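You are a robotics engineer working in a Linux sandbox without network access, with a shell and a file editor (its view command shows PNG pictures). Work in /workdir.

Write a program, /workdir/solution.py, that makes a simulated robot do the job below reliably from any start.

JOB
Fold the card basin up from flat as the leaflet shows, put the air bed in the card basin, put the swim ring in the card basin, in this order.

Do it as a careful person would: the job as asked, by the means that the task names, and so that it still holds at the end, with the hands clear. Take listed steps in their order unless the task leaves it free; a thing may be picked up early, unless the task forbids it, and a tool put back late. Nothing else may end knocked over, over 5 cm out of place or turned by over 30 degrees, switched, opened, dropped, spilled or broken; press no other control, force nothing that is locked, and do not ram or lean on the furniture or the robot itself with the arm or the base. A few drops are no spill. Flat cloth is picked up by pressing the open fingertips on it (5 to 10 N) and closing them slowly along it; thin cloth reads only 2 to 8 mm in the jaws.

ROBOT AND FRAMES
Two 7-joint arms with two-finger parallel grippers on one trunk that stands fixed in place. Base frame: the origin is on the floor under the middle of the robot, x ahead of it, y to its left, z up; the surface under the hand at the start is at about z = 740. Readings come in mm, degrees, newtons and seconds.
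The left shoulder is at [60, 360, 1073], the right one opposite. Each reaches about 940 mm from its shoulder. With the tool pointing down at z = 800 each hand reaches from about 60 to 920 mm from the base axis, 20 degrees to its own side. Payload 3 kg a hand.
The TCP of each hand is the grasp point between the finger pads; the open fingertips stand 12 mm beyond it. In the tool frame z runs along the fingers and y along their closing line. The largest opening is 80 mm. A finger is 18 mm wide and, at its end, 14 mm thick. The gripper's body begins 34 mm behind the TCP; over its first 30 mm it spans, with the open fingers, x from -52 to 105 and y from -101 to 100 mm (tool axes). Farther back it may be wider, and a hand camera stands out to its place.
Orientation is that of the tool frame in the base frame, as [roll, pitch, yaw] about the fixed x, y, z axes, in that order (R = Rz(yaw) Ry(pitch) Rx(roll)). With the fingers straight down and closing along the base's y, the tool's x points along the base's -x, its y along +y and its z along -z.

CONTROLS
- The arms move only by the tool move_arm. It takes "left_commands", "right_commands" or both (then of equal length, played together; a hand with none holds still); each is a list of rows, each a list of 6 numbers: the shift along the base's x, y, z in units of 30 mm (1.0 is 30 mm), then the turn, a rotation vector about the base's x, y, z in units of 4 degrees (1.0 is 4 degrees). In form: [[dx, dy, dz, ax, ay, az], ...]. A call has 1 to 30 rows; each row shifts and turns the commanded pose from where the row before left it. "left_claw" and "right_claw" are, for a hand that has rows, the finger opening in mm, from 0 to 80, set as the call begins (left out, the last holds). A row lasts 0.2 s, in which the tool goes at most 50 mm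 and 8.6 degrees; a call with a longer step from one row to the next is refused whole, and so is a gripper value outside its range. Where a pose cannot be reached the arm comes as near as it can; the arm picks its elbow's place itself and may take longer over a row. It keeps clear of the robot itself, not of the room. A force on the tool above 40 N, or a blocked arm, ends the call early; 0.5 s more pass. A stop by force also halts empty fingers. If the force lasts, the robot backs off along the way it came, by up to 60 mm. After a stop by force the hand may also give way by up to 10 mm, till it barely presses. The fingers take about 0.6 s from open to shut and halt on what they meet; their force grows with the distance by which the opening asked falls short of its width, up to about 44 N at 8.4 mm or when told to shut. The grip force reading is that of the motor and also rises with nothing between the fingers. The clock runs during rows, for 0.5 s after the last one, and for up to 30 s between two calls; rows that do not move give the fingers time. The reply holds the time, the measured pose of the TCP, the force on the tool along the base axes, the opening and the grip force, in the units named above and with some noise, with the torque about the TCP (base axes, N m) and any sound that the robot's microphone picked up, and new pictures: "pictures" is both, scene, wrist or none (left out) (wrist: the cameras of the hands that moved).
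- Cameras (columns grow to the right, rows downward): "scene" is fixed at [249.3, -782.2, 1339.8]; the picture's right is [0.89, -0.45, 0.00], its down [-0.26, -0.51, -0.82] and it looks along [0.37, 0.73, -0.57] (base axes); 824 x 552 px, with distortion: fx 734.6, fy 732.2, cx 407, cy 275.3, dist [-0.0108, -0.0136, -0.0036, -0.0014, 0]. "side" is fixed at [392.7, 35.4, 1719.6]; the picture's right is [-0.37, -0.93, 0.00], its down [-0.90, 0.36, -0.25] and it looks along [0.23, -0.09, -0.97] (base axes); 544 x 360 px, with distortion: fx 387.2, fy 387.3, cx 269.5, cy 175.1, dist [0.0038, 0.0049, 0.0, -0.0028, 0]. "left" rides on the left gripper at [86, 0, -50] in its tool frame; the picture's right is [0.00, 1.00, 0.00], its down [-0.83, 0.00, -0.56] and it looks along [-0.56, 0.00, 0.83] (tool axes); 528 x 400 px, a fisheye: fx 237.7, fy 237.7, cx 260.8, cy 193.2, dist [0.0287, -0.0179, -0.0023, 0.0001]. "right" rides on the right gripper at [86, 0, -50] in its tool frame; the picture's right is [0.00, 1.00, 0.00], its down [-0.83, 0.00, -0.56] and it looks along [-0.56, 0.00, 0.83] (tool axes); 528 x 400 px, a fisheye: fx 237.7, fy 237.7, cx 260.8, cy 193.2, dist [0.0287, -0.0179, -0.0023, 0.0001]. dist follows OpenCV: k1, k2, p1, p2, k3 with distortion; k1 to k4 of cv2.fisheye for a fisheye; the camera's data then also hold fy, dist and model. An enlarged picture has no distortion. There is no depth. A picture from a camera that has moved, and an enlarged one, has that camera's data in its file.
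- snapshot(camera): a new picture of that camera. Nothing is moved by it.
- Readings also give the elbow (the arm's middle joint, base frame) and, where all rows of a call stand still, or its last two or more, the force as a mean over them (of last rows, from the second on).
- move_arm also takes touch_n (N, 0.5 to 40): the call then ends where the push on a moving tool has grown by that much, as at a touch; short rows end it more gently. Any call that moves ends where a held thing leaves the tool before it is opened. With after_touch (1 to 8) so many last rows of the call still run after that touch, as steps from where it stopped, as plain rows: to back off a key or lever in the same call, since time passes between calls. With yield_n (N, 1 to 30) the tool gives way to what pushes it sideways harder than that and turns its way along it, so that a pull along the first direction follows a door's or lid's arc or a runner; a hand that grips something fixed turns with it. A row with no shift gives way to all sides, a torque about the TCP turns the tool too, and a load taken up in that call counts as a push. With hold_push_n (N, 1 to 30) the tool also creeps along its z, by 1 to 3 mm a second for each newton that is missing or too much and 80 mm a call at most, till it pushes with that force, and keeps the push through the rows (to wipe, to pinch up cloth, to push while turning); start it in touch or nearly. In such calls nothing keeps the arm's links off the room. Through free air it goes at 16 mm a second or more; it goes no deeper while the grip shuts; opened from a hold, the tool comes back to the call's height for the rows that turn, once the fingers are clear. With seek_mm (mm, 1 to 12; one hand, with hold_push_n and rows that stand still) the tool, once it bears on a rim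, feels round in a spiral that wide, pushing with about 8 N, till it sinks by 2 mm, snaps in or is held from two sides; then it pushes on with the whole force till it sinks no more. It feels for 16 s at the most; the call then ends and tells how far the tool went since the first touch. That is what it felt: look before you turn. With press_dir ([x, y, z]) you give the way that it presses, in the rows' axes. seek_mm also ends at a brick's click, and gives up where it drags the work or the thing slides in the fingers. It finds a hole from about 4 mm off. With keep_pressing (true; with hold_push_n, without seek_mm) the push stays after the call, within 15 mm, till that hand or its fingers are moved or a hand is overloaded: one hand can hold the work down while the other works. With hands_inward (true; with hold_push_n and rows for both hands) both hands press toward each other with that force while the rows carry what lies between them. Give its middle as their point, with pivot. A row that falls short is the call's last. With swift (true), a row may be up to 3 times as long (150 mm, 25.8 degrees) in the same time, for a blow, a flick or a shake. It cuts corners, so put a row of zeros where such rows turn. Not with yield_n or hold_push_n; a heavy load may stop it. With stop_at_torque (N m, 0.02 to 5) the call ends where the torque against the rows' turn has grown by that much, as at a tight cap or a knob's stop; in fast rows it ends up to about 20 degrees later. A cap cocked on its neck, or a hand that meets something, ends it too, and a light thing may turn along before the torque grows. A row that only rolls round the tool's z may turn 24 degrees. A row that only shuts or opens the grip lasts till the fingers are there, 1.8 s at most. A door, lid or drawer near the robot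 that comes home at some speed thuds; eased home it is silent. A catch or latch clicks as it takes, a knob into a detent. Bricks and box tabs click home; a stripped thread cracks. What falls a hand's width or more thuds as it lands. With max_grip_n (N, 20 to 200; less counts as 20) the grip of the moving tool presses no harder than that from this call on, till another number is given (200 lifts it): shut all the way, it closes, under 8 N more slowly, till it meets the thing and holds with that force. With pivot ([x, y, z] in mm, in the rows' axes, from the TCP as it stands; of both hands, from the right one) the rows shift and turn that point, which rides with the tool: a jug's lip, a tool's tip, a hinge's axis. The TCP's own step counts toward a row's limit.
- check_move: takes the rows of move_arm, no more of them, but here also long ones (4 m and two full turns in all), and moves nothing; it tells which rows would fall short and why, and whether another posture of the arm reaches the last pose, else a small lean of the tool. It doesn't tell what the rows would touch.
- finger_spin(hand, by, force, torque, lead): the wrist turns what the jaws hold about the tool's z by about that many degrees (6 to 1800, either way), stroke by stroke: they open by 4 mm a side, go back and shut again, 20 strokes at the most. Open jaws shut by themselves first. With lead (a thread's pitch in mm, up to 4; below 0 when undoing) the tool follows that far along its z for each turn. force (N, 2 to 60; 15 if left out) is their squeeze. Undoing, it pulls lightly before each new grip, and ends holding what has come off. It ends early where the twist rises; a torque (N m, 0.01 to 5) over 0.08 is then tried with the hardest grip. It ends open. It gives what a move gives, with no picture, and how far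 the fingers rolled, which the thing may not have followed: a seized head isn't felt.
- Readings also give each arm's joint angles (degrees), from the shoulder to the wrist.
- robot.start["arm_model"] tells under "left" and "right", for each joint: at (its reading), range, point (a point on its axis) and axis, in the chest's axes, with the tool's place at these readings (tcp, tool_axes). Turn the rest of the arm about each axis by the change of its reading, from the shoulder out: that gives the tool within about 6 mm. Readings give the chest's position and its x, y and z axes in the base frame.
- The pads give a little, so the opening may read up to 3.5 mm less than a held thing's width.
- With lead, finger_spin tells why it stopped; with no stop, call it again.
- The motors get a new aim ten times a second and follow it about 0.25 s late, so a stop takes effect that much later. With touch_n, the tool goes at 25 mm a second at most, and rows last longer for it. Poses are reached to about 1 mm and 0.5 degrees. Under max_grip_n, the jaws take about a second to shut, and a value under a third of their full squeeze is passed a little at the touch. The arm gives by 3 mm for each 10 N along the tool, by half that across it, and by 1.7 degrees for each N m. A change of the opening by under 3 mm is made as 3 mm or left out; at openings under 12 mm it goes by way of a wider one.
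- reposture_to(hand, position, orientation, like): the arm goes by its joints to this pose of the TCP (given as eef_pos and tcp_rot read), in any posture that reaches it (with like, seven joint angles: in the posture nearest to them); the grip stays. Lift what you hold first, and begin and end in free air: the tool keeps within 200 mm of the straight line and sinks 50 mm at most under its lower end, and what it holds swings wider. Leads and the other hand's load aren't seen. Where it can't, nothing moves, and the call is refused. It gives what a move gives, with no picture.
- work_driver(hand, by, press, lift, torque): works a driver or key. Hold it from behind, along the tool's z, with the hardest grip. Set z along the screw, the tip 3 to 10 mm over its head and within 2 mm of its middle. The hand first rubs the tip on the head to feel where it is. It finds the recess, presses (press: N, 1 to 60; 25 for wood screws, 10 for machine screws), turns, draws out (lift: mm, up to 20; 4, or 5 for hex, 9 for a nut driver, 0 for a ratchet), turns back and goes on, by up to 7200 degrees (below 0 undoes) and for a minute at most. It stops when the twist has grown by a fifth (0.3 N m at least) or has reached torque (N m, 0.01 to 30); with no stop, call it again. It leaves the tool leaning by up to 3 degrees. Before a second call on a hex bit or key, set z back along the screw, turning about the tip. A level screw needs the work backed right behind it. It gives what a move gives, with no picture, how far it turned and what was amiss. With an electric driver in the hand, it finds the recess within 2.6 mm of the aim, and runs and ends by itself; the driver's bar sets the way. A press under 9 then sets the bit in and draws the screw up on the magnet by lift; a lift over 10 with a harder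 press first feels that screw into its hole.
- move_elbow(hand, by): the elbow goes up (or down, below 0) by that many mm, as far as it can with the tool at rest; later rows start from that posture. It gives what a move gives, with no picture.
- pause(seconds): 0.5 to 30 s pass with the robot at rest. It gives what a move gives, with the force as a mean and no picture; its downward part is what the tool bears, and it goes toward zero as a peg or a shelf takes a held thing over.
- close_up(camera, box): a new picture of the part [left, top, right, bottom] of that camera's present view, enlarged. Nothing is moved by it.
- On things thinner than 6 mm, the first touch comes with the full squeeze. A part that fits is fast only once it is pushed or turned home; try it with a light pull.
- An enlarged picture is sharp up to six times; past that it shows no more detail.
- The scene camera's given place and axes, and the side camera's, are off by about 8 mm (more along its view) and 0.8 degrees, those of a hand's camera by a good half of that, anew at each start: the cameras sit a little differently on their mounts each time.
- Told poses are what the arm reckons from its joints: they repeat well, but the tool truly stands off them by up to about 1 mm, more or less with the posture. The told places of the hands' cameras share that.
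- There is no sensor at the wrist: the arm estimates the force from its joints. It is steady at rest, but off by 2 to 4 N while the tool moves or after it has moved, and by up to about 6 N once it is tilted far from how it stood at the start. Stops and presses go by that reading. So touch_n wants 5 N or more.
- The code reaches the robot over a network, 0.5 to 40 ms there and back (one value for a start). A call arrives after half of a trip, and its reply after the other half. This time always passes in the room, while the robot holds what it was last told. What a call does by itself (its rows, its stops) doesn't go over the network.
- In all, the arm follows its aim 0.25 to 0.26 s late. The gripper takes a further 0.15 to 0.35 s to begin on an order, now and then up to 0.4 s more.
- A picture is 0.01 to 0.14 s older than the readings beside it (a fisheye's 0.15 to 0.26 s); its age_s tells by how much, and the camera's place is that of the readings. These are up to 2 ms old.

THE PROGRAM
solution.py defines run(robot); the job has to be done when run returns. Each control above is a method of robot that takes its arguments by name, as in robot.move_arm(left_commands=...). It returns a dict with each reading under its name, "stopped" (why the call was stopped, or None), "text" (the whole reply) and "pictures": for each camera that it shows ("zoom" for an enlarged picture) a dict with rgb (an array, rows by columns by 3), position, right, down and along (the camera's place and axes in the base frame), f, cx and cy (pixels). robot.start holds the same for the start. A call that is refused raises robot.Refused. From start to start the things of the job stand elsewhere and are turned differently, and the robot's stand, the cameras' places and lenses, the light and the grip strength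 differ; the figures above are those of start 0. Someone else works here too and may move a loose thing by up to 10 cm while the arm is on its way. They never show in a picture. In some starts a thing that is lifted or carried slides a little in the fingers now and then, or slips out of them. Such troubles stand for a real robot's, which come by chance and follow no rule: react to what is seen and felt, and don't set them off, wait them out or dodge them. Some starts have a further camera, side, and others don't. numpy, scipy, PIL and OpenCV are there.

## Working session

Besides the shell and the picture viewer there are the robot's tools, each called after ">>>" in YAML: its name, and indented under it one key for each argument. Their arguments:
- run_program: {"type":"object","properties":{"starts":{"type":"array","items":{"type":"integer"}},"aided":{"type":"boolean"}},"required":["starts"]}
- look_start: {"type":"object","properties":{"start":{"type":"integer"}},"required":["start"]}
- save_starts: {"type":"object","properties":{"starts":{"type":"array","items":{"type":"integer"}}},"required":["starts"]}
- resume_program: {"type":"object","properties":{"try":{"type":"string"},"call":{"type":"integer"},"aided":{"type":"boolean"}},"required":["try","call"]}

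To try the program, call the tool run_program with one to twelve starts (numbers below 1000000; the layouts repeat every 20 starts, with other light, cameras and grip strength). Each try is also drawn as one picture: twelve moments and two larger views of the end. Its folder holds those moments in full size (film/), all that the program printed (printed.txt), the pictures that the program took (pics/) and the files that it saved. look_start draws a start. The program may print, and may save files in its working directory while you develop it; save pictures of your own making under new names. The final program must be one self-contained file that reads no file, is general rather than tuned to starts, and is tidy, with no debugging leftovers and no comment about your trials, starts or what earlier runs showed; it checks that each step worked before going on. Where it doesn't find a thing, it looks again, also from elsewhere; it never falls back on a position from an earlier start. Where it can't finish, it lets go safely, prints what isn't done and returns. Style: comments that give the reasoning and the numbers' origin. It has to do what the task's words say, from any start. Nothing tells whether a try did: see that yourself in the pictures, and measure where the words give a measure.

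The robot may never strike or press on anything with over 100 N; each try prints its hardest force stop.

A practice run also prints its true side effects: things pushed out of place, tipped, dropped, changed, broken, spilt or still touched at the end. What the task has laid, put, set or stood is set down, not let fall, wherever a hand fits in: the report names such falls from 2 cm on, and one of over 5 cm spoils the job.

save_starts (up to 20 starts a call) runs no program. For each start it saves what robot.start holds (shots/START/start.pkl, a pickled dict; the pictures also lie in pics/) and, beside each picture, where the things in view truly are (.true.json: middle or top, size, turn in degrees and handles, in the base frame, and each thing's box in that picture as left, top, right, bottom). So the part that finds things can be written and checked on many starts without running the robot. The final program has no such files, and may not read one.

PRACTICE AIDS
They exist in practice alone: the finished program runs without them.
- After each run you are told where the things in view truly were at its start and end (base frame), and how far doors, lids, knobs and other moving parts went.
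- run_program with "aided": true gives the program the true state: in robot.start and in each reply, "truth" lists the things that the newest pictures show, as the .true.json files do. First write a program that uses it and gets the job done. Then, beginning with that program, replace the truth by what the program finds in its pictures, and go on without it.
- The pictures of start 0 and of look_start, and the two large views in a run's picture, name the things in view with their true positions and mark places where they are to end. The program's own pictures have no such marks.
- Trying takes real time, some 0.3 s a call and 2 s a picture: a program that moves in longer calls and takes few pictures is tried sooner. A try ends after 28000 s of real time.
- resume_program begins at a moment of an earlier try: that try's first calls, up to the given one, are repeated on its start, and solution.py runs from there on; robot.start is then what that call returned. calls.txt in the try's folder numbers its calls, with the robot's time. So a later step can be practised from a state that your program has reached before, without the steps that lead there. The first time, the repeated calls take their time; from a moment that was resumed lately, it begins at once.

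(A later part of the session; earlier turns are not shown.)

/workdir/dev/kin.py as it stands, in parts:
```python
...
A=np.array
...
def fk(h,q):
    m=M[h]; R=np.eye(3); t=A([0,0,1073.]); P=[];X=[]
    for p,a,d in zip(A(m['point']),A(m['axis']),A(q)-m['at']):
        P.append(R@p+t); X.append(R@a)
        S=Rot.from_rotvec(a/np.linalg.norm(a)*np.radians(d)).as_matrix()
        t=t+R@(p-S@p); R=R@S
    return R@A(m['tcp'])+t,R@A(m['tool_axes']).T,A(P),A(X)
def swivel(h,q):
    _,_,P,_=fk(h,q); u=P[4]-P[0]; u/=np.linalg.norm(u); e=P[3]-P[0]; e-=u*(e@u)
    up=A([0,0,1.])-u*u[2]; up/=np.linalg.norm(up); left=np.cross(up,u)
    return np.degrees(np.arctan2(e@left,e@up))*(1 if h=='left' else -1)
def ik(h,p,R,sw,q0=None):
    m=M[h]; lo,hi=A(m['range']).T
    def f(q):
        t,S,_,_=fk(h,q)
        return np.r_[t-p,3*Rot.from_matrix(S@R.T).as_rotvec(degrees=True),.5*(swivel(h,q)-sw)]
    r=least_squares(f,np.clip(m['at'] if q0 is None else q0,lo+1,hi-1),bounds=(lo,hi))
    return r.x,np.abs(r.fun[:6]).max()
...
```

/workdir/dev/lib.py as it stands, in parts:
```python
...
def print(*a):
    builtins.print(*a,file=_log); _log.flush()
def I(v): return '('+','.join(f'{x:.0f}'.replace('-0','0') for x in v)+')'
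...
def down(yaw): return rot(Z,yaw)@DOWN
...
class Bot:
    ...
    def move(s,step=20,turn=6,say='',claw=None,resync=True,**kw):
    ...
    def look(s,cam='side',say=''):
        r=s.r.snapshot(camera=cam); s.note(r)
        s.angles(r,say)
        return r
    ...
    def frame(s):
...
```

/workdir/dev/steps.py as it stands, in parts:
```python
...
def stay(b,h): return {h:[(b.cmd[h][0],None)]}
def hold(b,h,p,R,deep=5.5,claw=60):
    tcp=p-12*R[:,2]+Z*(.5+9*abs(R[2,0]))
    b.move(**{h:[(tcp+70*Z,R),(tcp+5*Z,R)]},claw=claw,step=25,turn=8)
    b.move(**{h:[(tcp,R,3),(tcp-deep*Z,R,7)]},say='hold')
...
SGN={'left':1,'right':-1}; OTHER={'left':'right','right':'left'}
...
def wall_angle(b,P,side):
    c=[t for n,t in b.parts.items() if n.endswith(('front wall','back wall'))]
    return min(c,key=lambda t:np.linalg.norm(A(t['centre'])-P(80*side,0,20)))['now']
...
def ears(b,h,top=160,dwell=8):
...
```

```bash
cd /workdir && cat dev/lib.py && cat dev/steps.py && cat solution.py
```

```text
import numpy as np, cv2, time
from scipy.spatial.transform import Rotation as Rot
np.set_printoptions(precision=1, suppress=True, linewidth=200)
A=np.array
import builtins
_log=open('log.txt','w')
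def print(*a):
    builtins.print(*a,file=_log); _log.flush()
def I(v): return '('+','.join(f'{x:.0f}'.replace('-0','0') for x in v)+')'
def rot(axis,deg):
    a=A(axis,float); return Rot.from_rotvec(a/np.linalg.norm(a)*np.radians(deg)).as_matrix()
DOWN=np.diag([-1.,1,-1])
Z=A([0,0,1.])
def down(yaw): return rot(Z,yaw)@DOWN
def split(h,R):
    ax=np.cross(-Z,R[:,2]); n=np.linalg.norm(ax)
    t=ax/n*np.degrees(np.arctan2(n,-R[2,2])) if n>1e-9 else np.zeros(3)
    x=Rot.from_rotvec(-t,degrees=True).apply(-R[:,0]); mid=50 if h=='right' else -50
    return t,(np.degrees(np.arctan2(x[1],x[0]))-mid+180)%360-180+mid
class Abort(Exception): pass
class Bot:
    def __init__(s,robot):
        s.r=robot; s.last=robot.start; s.cmd={}; s.parts={}
        for h in('left','right'): s.sync(h)
        s.note(robot.start)
    def pose(s,h):
        return A(s.last[h+'_eef_pos'],float), Rot.from_euler('xyz',s.last[h+'_tcp_rot'],degrees=True).as_matrix()
    def sync(s,h): s.cmd[h]=s.pose(h)
    def note(s,r):
        for t in r.get('truth') or []:
            if 'top' in t: continue
            s.parts[t['name']]=dict(t,t=r.get('t'))
    def rows(s,h,way,step=20,turn=6):
        p,R=s.cmd[h]; out=[]
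        for w in way:
            q,Q=A(w[0],float),(R if w[1] is None else w[1])
            (t0,y0),(t1,y1)=split(h,R),split(h,Q)
            n=w[2] if len(w)>2 else max(1,int(np.ceil(max(np.linalg.norm(q-p)/step,np.hypot(np.linalg.norm(t1-t0),y1-y0)/turn))))
            for k in range(1,n+1):
                S=Rot.from_rotvec(t0+(t1-t0)*k/n,degrees=True).as_matrix()@down(y0+(y1-y0)*k/n)
                out.append(list((q-p)/n/30)+list(Rot.from_matrix(S@R.T).as_rotvec(degrees=True)/4)); R=S
            p,R=q,Q
        return [[float(v) for v in r] for r in out],(p,R)
    def move(s,step=20,turn=6,say='',claw=None,resync=True,**kw):
        rows={};end={}
        for h in('left','right'):
            if h in kw: rows[h],end[h]=s.rows(h,kw.pop(h),step,turn)
        n=max(len(v) for v in rows.values())
        for h in rows: rows[h]+= [[0.]*6]*(n-len(rows[h]))
        for i in range(0,n,30):
            a={h+'_commands':rows[h][i:i+30] for h in rows}
            if claw is not None and i==0:
                for h in rows:
                    c=claw.get(h) if isinstance(claw,dict) else claw
                    if c is not None: a[h+'_claw']=float(c)
            k=dict(kw)
            if i+30<n: k.pop('pictures',None)
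            s.last=r=s.r.move_arm(**a,**k); s.note(r)
            if r['stopped'] or 'out of reach' in r['text']: break
        for h in rows:
            s.cmd[h]=end[h]
            if ((r['stopped'] or 'out of reach' in r['text']) and resync) or 'hold_push_n' in kw or 'yield_n' in kw: s.sync(h)
        extra=[l for l in r['text'].split('\n') if not l.startswith(('left_','right_','t:','chest','left joints','right joints','stops so far'))]
        print(f"[{r['t']:.1f}] {say}", *[f"{h[0]}: p{I(r[h+'_eef_pos'])} e{I(A(r[h+'_eef_pos'])-end[h][0])} F{I(r[h+'_contact_force'])} w{r[h+'_gripper_width']:.0f}" for h in rows], '|'.join(extra)[:200]) if say or extra else 0
        if 'out of reach' in r['text'] or (r['stopped'] and 'touch_n' not in kw): raise Abort()
        return r
    def look(s,cam='side',say=''):
        r=s.r.snapshot(camera=cam); s.note(r)
        s.angles(r,say)
        return r
    def angles(s,r,say=''):
        o=[]
        for t in sorted(r['truth'],key=lambda t:t['name']):
            if 'now' in t: o.append(''.join(w[0] for w in t['name'].split()[2:])+f"={t['now']:.0f}")
            elif t['name']=='card basin' and 'centre' in t: o.append(f"{t['centre']} yaw {t['yaw']} tilt {t['tilt']}")
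        print('    ',say,' '.join(o))
    def card(s):
        t=s.parts['card basin']; c=A(t['centre'],float); yaw=(t['yaw']-90+90)%180-90
        return c,yaw
    def ang(s,name):
        return s.parts['card basin '+name]['now']
    def frame(s):
        # finer card pose from the mean of several parts
        c,yaw=s.card()
        try:
            a=A(s.parts['card basin left outer wall']['pivot']);b=A(s.parts['card basin right outer wall']['pivot'])
            d=a-b
            if d[1]<0: d=-d
            y2=np.degrees(np.arctan2(-d[0],d[1]))
            if abs(y2-yaw)<1.5: yaw=(y2+yaw)/2; c=(c+a+b)/3
        except KeyError: pass
        Q=rot(Z,yaw)
        return (lambda x,y,z: A([c[0],c[1],740.])+Q@A([x,y,z],float)),Q,yaw
X=A([1.,0,0]); Y=A([0,1.,0])
def drag(b,goal,V=120):
    def poses(c,yaw,z):
        Q=rot(Z,yaw)
        return dict(left=[(A([c[0],c[1],z])+Q@A([0,V,0]),down(yaw-90))],right=[(A([c[0],c[1],z])+Q@A([0,-V,0]),down(yaw+90))])
    first=True
    for k in range(3):
        P,Q,yaw=b.frame(); c=P(0,0,0)[:2]
        if np.linalg.norm(c-goal)<4 and abs(yaw)<1.5: break
        if first: b.move(**poses(c,yaw,900),claw=80,step=30,turn=8); first=False
        b.move(**{h:[v[0],(v[0][0]-10*Z,v[0][1],3)] for h,v in poses(c,yaw,760).items()},step=30)
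        n=int(max(4,np.linalg.norm(goal-c)/8,abs(yaw)/3))
        way={h:[poses(c+(goal-c)*t,yaw*(1-t),750)[h][0]+(1,) for t in np.linspace(0,1,n+1)[1:]] for h in('left','right')}
        b.move(**way)
        b.move(**poses(goal,0,775))
        b.look('side')
from lib import *
class Crease:
    """origin O, outward e, hand yaw"""
    def __init__(s,O,e,yaw): s.O,s.e,s.yaw=O,e,yaw
    def d(s,th): t=np.radians(th); return np.cos(t)*s.e+np.sin(t)*Z
    def n(s,th): return s.d(th+90)
    def R(s,th): return rot(np.cross(s.e,Z),th-90)@down(s.yaw)
    def grip(s,th,r=34): return s.O+r*s.d(th),s.R(th)
    def pad(s,E,th,w,depth,over=0): return E+(w/2+over)*s.n(th)-(depth-12)*s.d(th),s.R(th)
def stay(b,h): return {h:[(b.cmd[h][0],None)]}
def hold(b,h,p,R,deep=5.5,claw=60):
    tcp=p-12*R[:,2]+Z*(.5+9*abs(R[2,0]))
    b.move(**{h:[(tcp+70*Z,R),(tcp+5*Z,R)]},claw=claw,step=25,turn=8)
    b.move(**{h:[(tcp,R,3),(tcp-deep*Z,R,7)]},say='hold')
def long_wall(b,dwell=0,turn_to=None,rel=80):
    P,Q,yaw=b.frame(); V=-55
    C=Crease(P(-68.5,V,1),-Q[:,0],yaw+90); T=68
    E=lambda th: C.O+46.5*C.d(th)-C.n(th)
    s=C.pad(E(0),T,60,16,-4)
    b.move(right=[(b.cmd['right'][0]*[1,1,0]+[0,0,830],None),(s[0]+45*C.d(T),s[1])],claw=60,step=25,turn=8)
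    hold(b,'left',P(0,40,2),rot(Q[:,0],-12)@down(yaw-90))
    H=stay(b,'left')
    b.move(right=[s,C.pad(E(0),T,60,16,0)+(2,)],**H,say='under')
    b.move(right=[C.pad(E(t),T,60,16+min(t,40)/10,1)+(1,) for t in range(4,69,4)],**H,say='lift')
    b.look()
    g=lambda off,n: (C.grip(T)[0]+off*C.n(T),C.R(T),n)
    b.move(right=[g(20,3)],**H)
    b.move(right=[g(20,3),g(10,3)],**H,claw={'right':42},say='narrow')
    b.move(right=[g(10,3),g(0,3)],**H,claw={'right':22},say='narrow')
    b.move(right=[g(0,4)],**H,claw={'right':0},say='grip')
    b.move(left=[(b.cmd['left'][0]+60*Z,None),(A([450,520,1000.]),down(-90))],step=25)
    b.look()
    b.move(right=[C.grip(t)+(1,) for t in range(T+6,123,6)],say='fold')
    b.look()
    for k in range(dwell): b.r.pause(seconds=30)
    b.move(right=[C.grip(t)+(1,) for t in range(114,89,-6)])
    if turn_to is not None:
        c0=P(0,0,0); c1=A([turn_to[0],turn_to[1],740.])
        def at(t,up,th):
            a=yaw+(-180-yaw)*t; Qa=rot(Z,a)
            return Crease(c0+(c1-c0)*t+Qa@A([-68.5,V,1+up]),-Qa[:,0],a+90)
        b.move(right=[at(0,0,0).grip(75),at(0,30,0).grip(57)+(5,)],say='lift'); b.look()
        b.move(right=[at(t,30,0).grip(57)+(1,) for t in np.linspace(0,1,31)[1:]],say='turn'); b.look()
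        C=at(1,0,0)
        b.move(right=[at(1,8,0).grip(65)+(3,),C.grip(70)+(3,)],say='down'); b.look()
    b.move(right=[C.grip(rel),C.grip(rel)+(3,)],say=f'relax'); print(b.last['right_torque']); 
    b.move(right=[C.grip(rel)+(3,)],claw=50)
    b.move(right=[C.grip(rel,110)]); b.look()
SGN={'left':1,'right':-1}; OTHER={'left':'right','right':'left'}
LIKE={'left':[-62,28,74,143,-40,43,-43],'right':[-56,21,68,144,-30,39,-51]}
def ready(b,h):
    p=A([500,SGN[h]*250,900.]); R=down(-90*SGN[h])
    b.move(**{h:[(A([*b.cmd[h][0][:2],max(850,b.cmd[h][0][2])]),None),(p,R)]},step=35,turn=8)
    b.last=b.r.reposture_to(hand=h,position=list(p),orientation=list(Rot.from_matrix(R).as_euler('xyz',degrees=True)),like=LIKE[h]); b.cmd[h]=(p,R)
def part_at(b,p,word):
    c=[t for n,t in b.parts.items() if n.endswith(word) and 'now' in t]
    return min(c,key=lambda t:np.linalg.norm(A(t['centre'])-p))['now']
def wall_angle(b,P,side):
    c=[t for n,t in b.parts.items() if n.endswith(('front wall','back wall'))]
    return min(c,key=lambda t:np.linalg.norm(A(t['centre'])-P(80*side,0,20)))['now']
def grip_wall(b,h,v):
    P,Q,yaw=b.frame(); psi=wall_angle(b,P,-1)
    C=Crease(P(-68.5,v,1),-Q[:,0],yaw-90*SGN[h])
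    b.move(**{h:[C.grip(psi,130),C.grip(psi)]},claw=36,step=25,turn=8)
    b.move(**{h:[C.grip(psi)+(4,)]},claw=0,say='grip wall')
    return C,psi
def ears(b,h,top=160,dwell=8):
    P,Q,yaw=b.frame(); eps=SGN[h]; o=OTHER[h]
    hold(b,o,P(0,-eps*62,2),down(yaw+90*eps)); H=stay(b,o)
    for side in (-1,1):
        psi=wall_angle(b,P,side)
        C=Crease(P(side*68.5,eps*98,1),side*Q[:,0],yaw-90*eps)
        def at(phi,up=30):
            t=np.radians(phi); d=np.cos(t)*eps*Q[:,1]+np.sin(t)*C.n(psi); m=np.sin(t)*eps*Q[:,1]-np.cos(t)*C.n(psi)
            return C.O+up*C.d(psi)+42*d+(21*abs(np.cos(t))+10*abs(np.sin(t))+1)*m,C.R(psi)
        b.move(**{h:[(at(-10,100)[0],C.R(psi)),at(-10)]},**H,claw={h:0},step=25,turn=8)
        b.move(**{h:[at(p)+(1,) for p in range(0,top+1,10)]},**H,say='ear'); b.look()
        if dwell: b.r.pause(seconds=dwell)
        b.move(**{h:[at(p)+(1,) for p in range(top-10,59,-10)]+[at(60,100)]},**H,say='back'); b.look()
    b.move(**{o:[(b.cmd[o][0]+80*Z,None)]},step=25)
import sys; sys.path.insert(0,'/workdir/dev')
from steps import *
def run(robot):
    b=Bot(robot)
    try: go(b)
    except Abort: b.look('scene','ABORT')
def go(b):
    b.look('side')
    ready(b,'right'); ready(b,'left'); b.look()
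    C,psi=grip_wall(b,'left',40)
    C.O=C.O+A([85,-23,0])
    b.move(left=[C.grip(psi)],step=10,say='slide')
    b.move(left=[C.grip(psi)+(3,)],claw=36); b.move(left=[C.grip(psi,120)]); b.look()
    ears(b,'right'); b.look()
    ears(b,'left',150,0)
    ready(b,'right'); ready(b,'left'); b.look(); b.look('scene')
```

```bash
cd /workdir && cat dev/kin.py && cat dev/cam.py && cat pl && cat v2 && ls runs && nproc && free -g
```

```text
import numpy as np, pickle
from scipy.spatial.transform import Rotation as Rot
from scipy.optimize import least_squares
A=np.array
M=pickle.load(open('/workdir/shots/11/start.pkl','rb'))['arm_model']
def fk(h,q):
    m=M[h]; R=np.eye(3); t=A([0,0,1073.]); P=[];X=[]
    for p,a,d in zip(A(m['point']),A(m['axis']),A(q)-m['at']):
        P.append(R@p+t); X.append(R@a)
        S=Rot.from_rotvec(a/np.linalg.norm(a)*np.radians(d)).as_matrix()
        t=t+R@(p-S@p); R=R@S
    return R@A(m['tcp'])+t,R@A(m['tool_axes']).T,A(P),A(X)
def swivel(h,q):
    _,_,P,_=fk(h,q); u=P[4]-P[0]; u/=np.linalg.norm(u); e=P[3]-P[0]; e-=u*(e@u)
    up=A([0,0,1.])-u*u[2]; up/=np.linalg.norm(up); left=np.cross(up,u)
    return np.degrees(np.arctan2(e@left,e@up))*(1 if h=='left' else -1)
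def ik(h,p,R,sw,q0=None):
    m=M[h]; lo,hi=A(m['range']).T
    def f(q):
        t,S,_,_=fk(h,q)
        return np.r_[t-p,3*Rot.from_matrix(S@R.T).as_rotvec(degrees=True),.5*(swivel(h,q)-sw)]
    r=least_squares(f,np.clip(m['at'] if q0 is None else q0,lo+1,hi-1),bounds=(lo,hi))
    return r.x,np.abs(r.fun[:6]).max()
if __name__=='__main__':
    np.set_printoptions(precision=0,suppress=True,linewidth=200)
    D=lambda y: Rot.from_euler('z',y,degrees=True).as_matrix()@np.diag([-1.,1,-1])
    for h,s in(('left',1),('right',-1)):
        for p in ([470,260*s,900],[449,82*s,754],[350,100*s,754]):
            for sw in (-20,0,20,35,50):
                q,e=ik(h,A(p,float),D(-90*s),sw); t,S,P,X=fk(h,q)
                print(h,p,sw,q,round(e,1),'elbow',P[3],'plate',P[5]-110*X[5])
        if h=='left': print()
import numpy as np, cv2
def project(pic, pts):
    d=np.asarray(pts,float)-pic['position']
    x,y,z=d@pic['right'],d@pic['down'],d@pic['along']
    k=pic.get('dist'); f=pic['f']; fy=pic.get('fy',f)
    if pic.get('model')=='fisheye':
        r=np.hypot(x,y)+1e-9; t=np.arctan2(r,z); t2=t*t
        td=t*(1+t2*(k[0]+t2*(k[1]+t2*(k[2]+t2*k[3]))))
        u,v=x/r*td,y/r*td; ok=t<1.15
    else:
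        ok=z>1; z=np.where(ok,z,1); u,v=x/z,y/z
        if k is not None:
            r2=u*u+v*v; ok&=r2<1.2; g=1+r2*(k[0]+r2*(k[1]+r2*k[4]))
            u,v=u*g+2*k[2]*u*v+k[3]*(r2+2*u*u), v*g+k[2]*(r2+2*v*v)+2*k[3]*u*v
    return np.stack([pic['cx']+f*u,pic['cy']+fy*v],-1),ok
def topview(pic,x0,x1,y0,y1,mm=2,z=741):
    xs=np.arange(x1,x0,-mm); ys=np.arange(y1,y0,-mm)
    X,Y=np.meshgrid(xs,ys,indexing='ij')
    uv,ok=project(pic,np.stack([X,Y,np.full(X.shape,float(z))],-1))
    uv[~ok]=-100
    return cv2.remap(pic['rgb'],uv[...,0].astype('f4'),uv[...,1].astype('f4'),cv2.INTER_LINEAR)
#!/bin/bash
d=$(ls -d runs/*/ | tail -1); sed -e 's/stopped in row \([0-9]*\) ([a-z]* hand): the force on the tool changed by as much.*/TOUCH \1/' -e 's/ [a-z]*=-\?0\b//g' $d/log.txt | cut -c1-${1:-170}
#!/bin/bash
# last side + last scene picture of the newest run, side by side
d=$(ls -d runs/*/ | tail -1)
python3 - "$d" "$@" <<'P'
import cv2,glob,sys,numpy as np
d=sys.argv[1]; pats=sys.argv[2:] or ['side','scene']
ims=[]
for p in pats:
    k=-1
    if ':' in p: p,k=p.split(':'); k=int(k)
    f=sorted(glob.glob(d+'pics/*'+p+'*.png'))[k] if not p.startswith('film') else sorted(glob.glob(d+'film/*.png'))[k]
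    a=cv2.imread(f); ims.append(cv2.resize(a,(int(a.shape[1]*400/a.shape[0]),400),interpolation=cv2.INTER_AREA))
rows=[np.hstack(ims[i:i+2]) for i in range(0,len(ims),2)]; w=max(r.shape[1] for r in rows)
cv2.imwrite('tmp/v.png',np.vstack([np.pad(r,((0,0),(0,w-r.shape[1]),(0,0))) for r in rows]))
P
002_start11
003_start6
004_start14
005_start14
006_start14
007_start14
008_start14
009_start14
010_start14
011_start14
012_start14
013_start11
014_start2
015_start11
016_start12
017_start11
018_start11
019_start11
020_start11
021_start11
022_start11
023_start11
024_start11
025_start11
026_start11
2
               total        used        free      shared  buff/cache   available
Mem:               3           0           3           0           0           3
Swap:              0           0           0
```

```bash
cd /workdir && ls start0/pics shots/11/pics && cat runs/023_start11/calls.txt | tail -30 && ./pl
```

```text
shots/11/pics:
000_left.json
000_left.png
000_left.true.json
000_right.json
000_right.png
000_right.true.json
000_scene.json
000_scene.png
000_scene.true.json
000_side.json
000_side.png
000_side.true.json

start0/pics:
000_left.json
000_left.png
000_right.json
000_right.png
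000_scene.json
000_scene.png
000_side.json
000_side.png
30 52.5 s move_arm
31 52.6 s snapshot
32 54.1 s move_arm
33 56.9 s move_arm
34 58.2 s move_arm
35 58.2 s snapshot
36 63.4 s move_arm
37 63.4 s snapshot
38 66.2 s move_arm
39 71.1 s move_arm
40 73.7 s move_arm
41 75.2 s move_arm
42 79.2 s move_arm
43 79.2 s snapshot
44 80.3 s move_arm
45 82.5 s move_arm
46 85.0 s move_arm
47 86.8 s move_arm
48 91.9 s move_arm
49 92.0 s snapshot
50 94.3 s move_arm
51 94.3 s snapshot
52 124.9 s pause
53 155.4 s pause
54 156.9 s move_arm
55 158.3 s move_arm
56 160.5 s move_arm
57 161.8 s move_arm
58 161.8 s snapshot
59 161.9 s snapshot
      [363.0, 43.0, 741.0] yaw 90.0 tilt 0 bw=72 fw=60
      [363.0, 43.0, 741.0] yaw 90.0 tilt 0 fw=60
[177.9] grip wall l: p(285,83,774) e(1,0,0) F(-1,-1,7) w2 
[180.2] slide l: p(369,60,774) e(0,0,0) F(0,0,-1) w2 
      [448.0, 21.0, 741.0] yaw 90.0 tilt 0 bw=72 fw=60
[184.9]  l: p(416,76,833) e(-32,-7,73) F(0,-1,0) w60 left hand out of reach, approached as far as the arm can: row 4 (row 4: joint 5, 6 at its end (1 is at the shoulder);
     ABORT [448.0, 21.0, 741.0] yaw 90.0 tilt 0 bw=72 fw=60
```

View /workdir/start0/pics/000_scene.png

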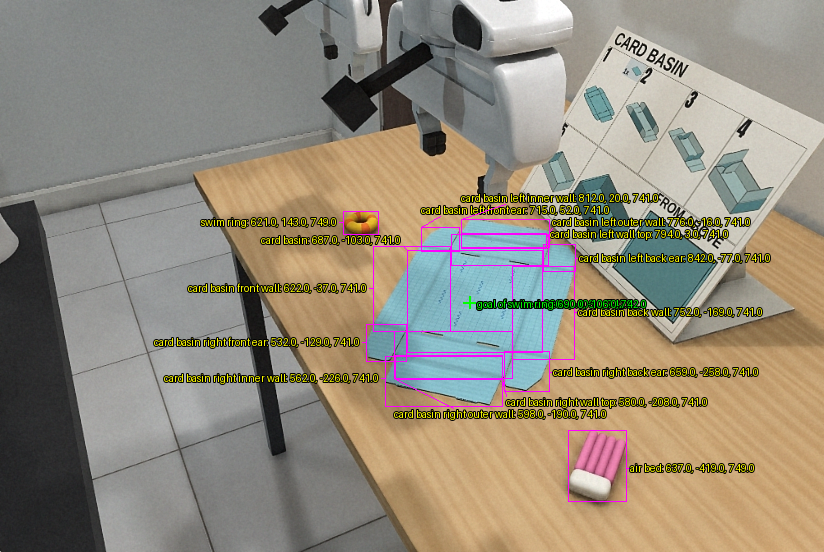

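View /workdir/runs/026_start11/film.png

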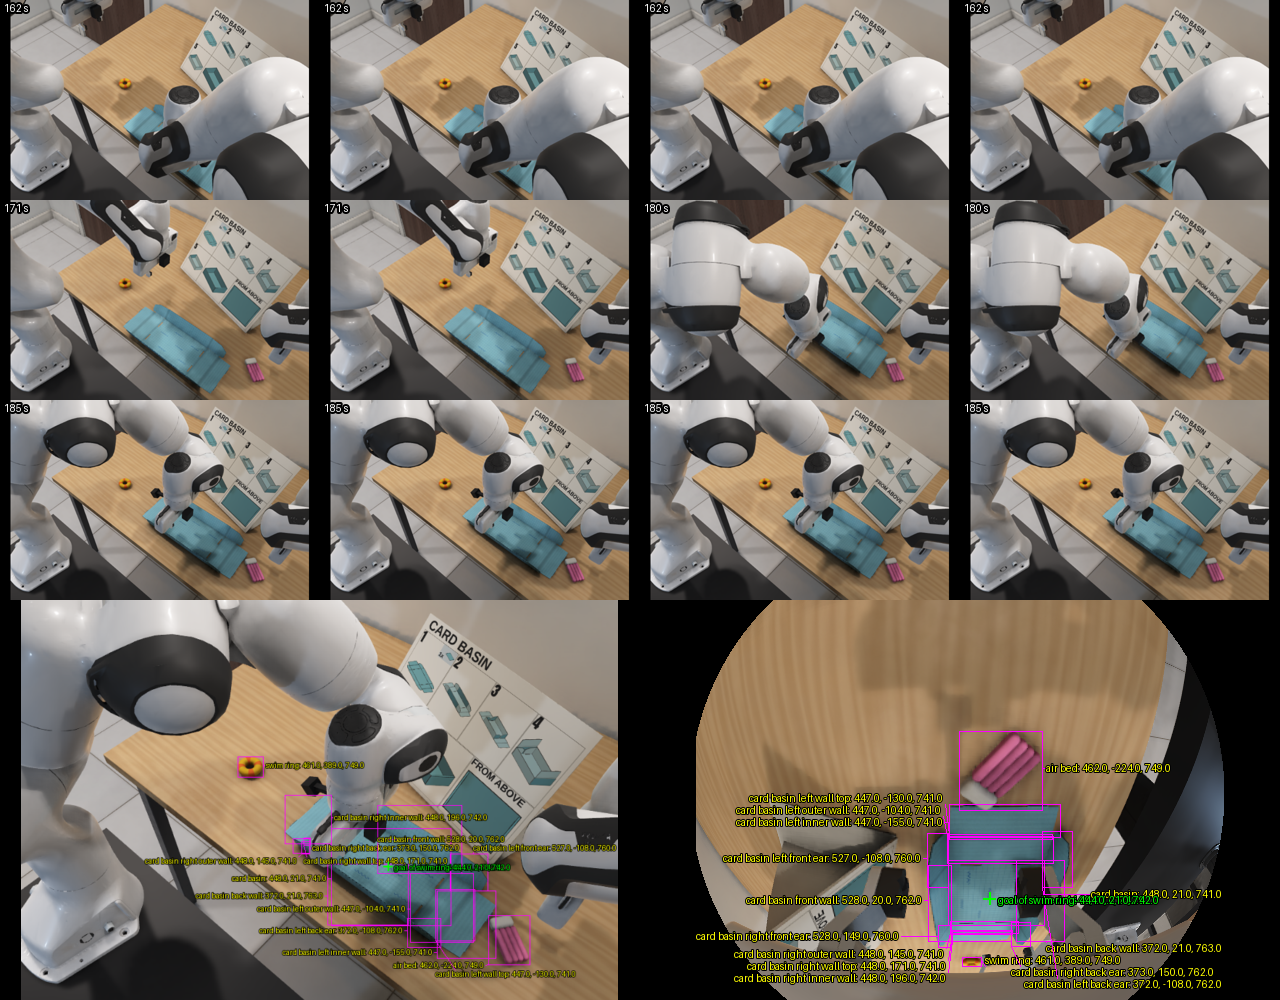

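```bash
cd /workdir && cat > tmp/k1.py <<'E'
import sys; sys.path.insert(0,'/workdir/dev')
from kin import *
np.set_printoptions(precision=0,suppress=True,linewidth=200)
D=lambda y: Rot.from_euler('z',y,degrees=True).as_matrix()@np.diag([-1.,1,-1])
def rot(a,d): return Rot.from_rotvec(A(a,float)*np.radians(d)).as_matrix()
h='left'
cases={'hold':([510,62,754],D(-90)),
 'near wall lean18':([430,60,774],rot([0,1,0],-18)@D(-90)),
 'near ear lean30':([430,130,774],rot([0,1,0],-30)@D(-90)),
 'far ear lean30':([590,130,774],rot([0,1,0],30)@D(-90)),
 'flap lean35':([510,160,780],rot([1,0,0],-35)@D(0)),
 'flap lean0':([510,100,765],D(0)),
 'lw275 lean22':([200,55,750],rot([0,1,0],-22)@D(-90)),
 'lw275 lean-32':([315,55,770],rot([0,1,0],32)@D(-90)),
 'lw275 hold':([363,40,754],rot([1,0,0],-12)@D(-90)),
 'lw425 lean22':([350,55,750],rot([0,1,0],-22)@D(-90)),
 'lw425 lean-32':([465,55,770],rot([0,1,0],32)@D(-90)),
}
for n,(p,R) in cases.items():
    print(n)
    for sw in (0,25,45,65):
        q,e=ik(h,A(p,float),R,sw,A([-30,40,50,130,-60,40,-10.])); t,S,P,X=fk(h,q)
        print('   ',sw,q,round(e,1),'elbow',P[3],'wrist',P[5])
E
python3 tmp/k1.py; python3 - <<'E'
import json,glob
for s in range(20):
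    d={}
    for f in glob.glob(f'/workdir/shots/{s}/pics/*.true.json'):
        j=json.load(open(f))
        for t in (j if isinstance(j,list) else j.get('things',[])): d[t['name']]=t
    if s==0: print([ (k) for k in d if 'card basin ' not in k])
    print(s,{k[:9]:[round(x) for x in (v.get('centre') or v.get('top'))[:2]]+[v.get('yaw')] for k,v in d.items() if k in('card basin','air bed','swim ring') or 'leaf' in k})
E
```

```text
hold
    0 [ 34.  33.   0. 127.  -0.  20. -56.] 0.0 elbow [ 261.  227. 1293.] wrist [437. 111. 961.]
    25 [ -8.  43.  37. 123. -52.  32. -22.] 0.0 elbow [ 327.  347. 1261.] wrist [477. 144. 961.]
    45 [-25.  57.  55. 121. -72.  47. -12.] 0.0 elbow [ 352.  421. 1207.] wrist [491. 148. 961.]
    65 [-35.  73.  67. 120. -86.  62.  -9.] 0.0 elbow [ 360.  474. 1134.] wrist [496. 149. 961.]
near wall lean18
    0 [ 33.  25.   0. 138. -80.  10.  21.] 0.0 elbow [ 236.  246. 1324.] wrist [396. 142. 981.]
    25 [-12.  35.  45. 137. -94.  31.  23.] 0.0 elbow [ 298.  352. 1297.] wrist [399. 141. 982.]
    45 [ -29.   51.   62.  138. -102.   49.   20.] 0.0 elbow [ 332.  430. 1241.] wrist [395. 143. 980.]
    65 [ -39.   69.   71.  139. -110.   65.   16.] 0.0 elbow [ 347.  490. 1160.] wrist [389. 145. 978.]
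near ear lean30
    0 [  29.   22.    0.  142. -124.   17.   62.] 0.0 elbow [ 229.  265. 1336.] wrist [394. 172. 992.]
    25 [ -24.   33.   50.  146. -121.   37.   42.] 0.0 elbow [ 282.  389. 1311.] wrist [378. 195. 983.]
    45 [ -41.   49.   64.  148. -124.   53.   31.] 0.0 elbow [ 306.  479. 1252.] wrist [366. 205. 976.]
    65 [ -51.   68.   69.  150. -129.   68.   21.] 0.0 elbow [ 310.  549. 1167.] wrist [354. 212. 969.]
far ear lean30
    0 [ 20.  46.   0.  93.  11.  69. -76.] 0.0 elbow [ 327.  261. 1234.] wrist [620. 151. 996.]
    25 [ -7.  52.  32.  93. -15.  70. -60.] 0.0 elbow [ 355.  350. 1213.] wrist [628. 174. 991.]
    45 [-21.  63.  52.  92. -35.  76. -49.] 0.0 elbow [ 368.  409. 1169.] wrist [636. 188. 986.]
    65 [-29.  77.  67.  90. -52.  86. -40.] 0.0 elbow [ 372.  449. 1111.] wrist [644. 197. 982.]
flap lean35
    0 [ 19.  26.   0. 134.  79.  33. -54.] 0.0 elbow [ 259.  290. 1322.] wrist [458. 221. 990.]
    25 [-27.  35.  45. 138.  50.  13. -38.] 0.0 elbow [ 292.  413. 1297.] wrist [440. 235. 980.]
    45 [-51.  55.  53. 139. -41.  10.  30.] 0.0 elbow [ 293.  541. 1213.] wrist [434. 315. 924.]
    65 [-63.  73.  61. 135. -73.  27.  50.] 0.0 elbow [ 268.  606. 1125.] wrist [454. 334. 911.]
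flap lean0
    0 [ 30.  29.   0. 131.  -0.  19.  30.] 0.0 elbow [ 257.  246. 1307.] wrist [434. 144. 972.]
    25 [-15.  40.  40. 127. -53.  31.  66.] 0.0 elbow [ 316.  374. 1275.] wrist [474. 180. 972.]
    45 [-32.  55.  58. 125. -72.  46.  75.] 0.0 elbow [ 338.  451. 1219.] wrist [488. 185. 972.]
    65 [-41.  72.  69. 124. -86.  63.  78.] 0.0 elbow [ 343.  507. 1143.] wrist [492. 186. 972.]
lw275 lean22
    0 [ 63.  19.   0. 154. -99.  20.  71.] 0.0 elbow [ 142.  198. 1344.] wrist [200.  83. 973.]
    25 [   8.   31.   51.  156. -104.   42.   65.] 0.0 elbow [ 256.  269. 1318.] wrist [196.  93. 972.]
    45 [ -10.   48.   64.  157. -110.   60.   59.] 0.0 elbow [ 327.  330. 1259.] wrist [192. 100. 970.]
    65 [ -20.   66.   69.  158. -116.   77.   53.] 0.0 elbow [ 369.  389. 1174.] wrist [187. 108. 968.]
lw275 lean-32
    0 [ 44.  24.   0. 137.  30.  47. -73.] 0.0 elbow [ 208.  219. 1328.] wrist [353.  81. 990.]
    25 [ -8.  35.  45. 139.  -8.  42. -45.] 0.0 elbow [ 296.  333. 1298.] wrist [372. 117. 979.]
    45 [-26.  53.  59. 137. -36.  50. -25.] 0.0 elbow [ 339.  418. 1232.] wrist [393. 135. 965.]
    65 [-36.  71.  67. 134. -55.  63. -13.] 0.0 elbow [ 355.  480. 1146.] wrist [408. 141. 956.]
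lw275 hold
    0 [ 19.  28.  17. 149. -28.  -3. -28.] 1.0 elbow [ 260.  265. 1313.] wrist [320. 159. 940.]
    25 [-10.  39.  39. 141. -79.  12.   9.] 0.0 elbow [ 313.  353. 1279.] wrist [377. 168. 938.]
    45 [-29.  54.  56. 140. -91.  30.  12.] 0.0 elbow [ 340.  435. 1223.] wrist [381. 167. 939.]
    65 [-40.  71.  65. 141. -99.  47.  10.] 0.0 elbow [ 346.  501. 1144.] wrist [378. 168. 938.]
lw425 lean22
    0 [  42.   25.    0.  142. -103.   15.   54.] 0.0 elbow [ 215.  219. 1324.] wrist [338. 107. 969.]
    25 [  -5.   35.   45.  144. -107.   37.   45.] 0.0 elbow [ 293.  322. 1299.] wrist [330. 118. 965.]
    45 [ -23.   51.   61.  146. -112.   53.   38.] 0.0 elbow [ 337.  400. 1242.] wrist [323. 124. 962.]
    65 [ -34.   69.   68.  147. -119.   70.   31.] 0.0 elbow [ 357.  466. 1159.] wrist [314. 131. 959.]
lw425 lean-32
    0 [ 32.  37.   0. 112.  19.  60. -72.] 0.0 elbow [ 276.  225. 1277.] wrist [504.  83. 990.]
    25 [ -4.  45.  36. 113. -11.  59. -52.] 0.0 elbow [ 332.  328. 1252.] wrist [516. 110. 982.]
    45 [-20.  58.  55. 111. -32.  65. -37.] 0.0 elbow [ 359.  399. 1198.] wrist [530. 125. 974.]
    65 [-30.  75.  67. 109. -50.  76. -27.] 0.0 elbow [ 370.  449. 1126.] wrist [541. 134. 967.]
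['card basin', 'air bed', 'swim ring']
0 {'card basi': [690, -106, -135.0], 'air bed': [637, -419, 126.0], 'swim ring': [621, 143, -82.0]}
1 {'card basi': [513, -137, 108.0], 'air bed': [545, -416, 168.0], 'swim ring': [525, 131, -93.0]}
2 {'card basi': [616, -88, -155.0], 'air bed': [629, -306, -117.0], 'swim ring': [654, 296, -113.0]}
3 {'card basi': [565, -106, 92.0], 'air bed': [601, -362, 178.0], 'swim ring': [513, 273, -103.0]}
4 {'card basi': [606, -4, -52.0], 'air bed': [629, -254, -47.0], 'swim ring': [662, 351, -108.0]}
5 {'card basi': [652, -111, -57.0], 'air bed': [564, -360, -71.0], 'swim ring': [587, 233, -116.0]}
6 {'card basi': [552, 53, 92.0], 'air bed': [515, -232, 132.0], 'swim ring': [576, 360, -67.0]}
7 {'card basi': [622, 10, 107.0], 'air bed': [619, -314, 54.0], 'swim ring': [615, 313, -58.0]}
8 {'card basi': [590, -116, -82.0], 'air bed': [667, -374, 164.0], 'swim ring': [665, 217, -96.0]}
9 {'card basi': [646, 93, -91.0], 'air bed': [570, -267, -13.0], 'swim ring': [638, 349, -92.0]}
10 {'card basi': [601, -94, -71.0], 'air bed': [577, -402, -116.0], 'swim ring': [535, 185, -75.0]}
11 {'card basi': [730, 42, -107.0], 'air bed': [462, -224, -39.0], 'swim ring': [461, 389, -113.0]}
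12 {'card basi': [650, -177, -115.0], 'air bed': [682, -455, -157.0], 'swim ring': [676, 191, -54.0]}
13 {'card basi': [610, -102, 44.0], 'air bed': [694, -391, 180.0], 'swim ring': [652, 183, -121.0]}
14 {'card basi': [583, -91, 89.0], 'air bed': [606, -420, -4.0], 'swim ring': [623, 167, -88.0]}
15 {'card basi': [545, -101, -106.0], 'air bed': [524, -408, -74.0], 'swim ring': [545, 237, -88.0]}
16 {'card basi': [580, -58, -84.0], 'air bed': [497, -294, -83.0], 'swim ring': [532, 343, -87.0]}
17 {'card basi': [538, 11, 50.0], 'air bed': [623, -210, 155.0], 'swim ring': [571, 335, -59.0]}
18 {'card basi': [503, -4, 130.0], 'air bed': [566, -251, 140.0], 'swim ring': [532, 357, -103.0]}
19 {'card basi': [576, -53, -71.0], 'air bed': [640, -287, 135.0], 'swim ring': [628, 300, -109.0]}
```

```bash
cd /workdir && python3 - <<'E'
import re
s=open('dev/lib.py').read()
s=s.replace('''w{r[h+'_gripper_width']:.0f}" for h in rows]''','''w{r[h+'_gripper_width']:.0f} s{kin.swivel(h,r[h+'_joint angles']):.0f}{I(r[h+'_joint angles'][3:6])}" for h in rows]''')
s=s.replace("import builtins","import builtins, kin")
open('dev/lib.py','w').write(s)
s=open('dev/steps.py').read()
i=s.index("LIKE="); j=s.index("def part_at")
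s=s[:i]+'''def posture(b,h,p,R,sw):
    q,e=kin.ik(h,p,R,sw,A([-30,40,50,130,-60*(sw>10),40,-10.])*(A([1,1,1,1,1,1,1]) if h=='left' else A([-1,1,-1,1,-1,1,-1])))
    print('   like',h,I(q),round(e,1))
    b.last=b.r.reposture_to(hand=h,position=list(p),orientation=list(Rot.from_matrix(R).as_euler('xyz',degrees=True)),like=[float(v) for v in q]); b.cmd[h]=(p,R)
def ready(b,h,sw=50,yaw=None):
    p=A([480,SGN[h]*220,900.]); R=down(-90*SGN[h] if yaw is None else yaw)
    b.move(**{h:[(A([*b.cmd[h][0][:2],max(850,b.cmd[h][0][2])]),None),(p,R)]},step=35,turn=8)
    posture(b,h,p,R,sw)
'''+s[j:]
i=s.index("def ears")
s=s[:i]+'''def ears(b,h,top=160,dwell=8,hv=75,tip=16,held=False):
    P,Q,yaw=b.frame(); eps=SGN[h]; o=OTHER[h]
    if not held: hold(b,o,P(0,-eps*hv,2),down(yaw+90*eps))
    H=stay(b,o); R=down(yaw-90*eps)
    for side in (-1,1):
        psi=np.radians(wall_angle(b,P,side))
        def at(phi,z=tip):
            f=np.radians(phi); t=35; s=np.interp(phi,[60,120],[42,12])
            a=-s*np.cos(psi)+t*np.sin(f)*np.sin(psi); bb=t*np.cos(f)
            m=A([-np.cos(f),np.sin(f)]); c=A([a,bb])+m*(15*abs(m[0])+10*abs(m[1]))
            return P(side*(68.5-c[0]),eps*(98+c[1]),z+12),R
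        b.move(**{h:[at(-20,80),at(-20)]},**H,claw={h:0},step=25,turn=8)
        b.move(**{h:[at(p)+(1,) for p in range(-10,top+1,10)]},**H,say='ear'); b.look()
        if dwell: b.r.pause(seconds=dwell)
        b.move(**{h:[at(p)+(1,) for p in range(top-10,39,-10)]+[at(40,80)]},**H,say='back'); b.look()
'''
open('dev/steps.py','w').write(s)
E
cat > solution.py <<'E'
import sys; sys.path.insert(0,'/workdir/dev')
from steps import *
def run(robot):
    b=Bot(robot)
    try: go(b)
    except Abort: b.look('scene','ABORT')
def go(b):
    b.look('side')
    ready(b,'right'); ready(b,'left'); b.look()
    ears(b,'right')
    b.move(left=[(b.cmd['left'][0]+80*Z,None)],step=25)
    ready(b,'right'); ready(b,'left'); b.look(); b.look('scene')
E
```

```text
(no output)
```

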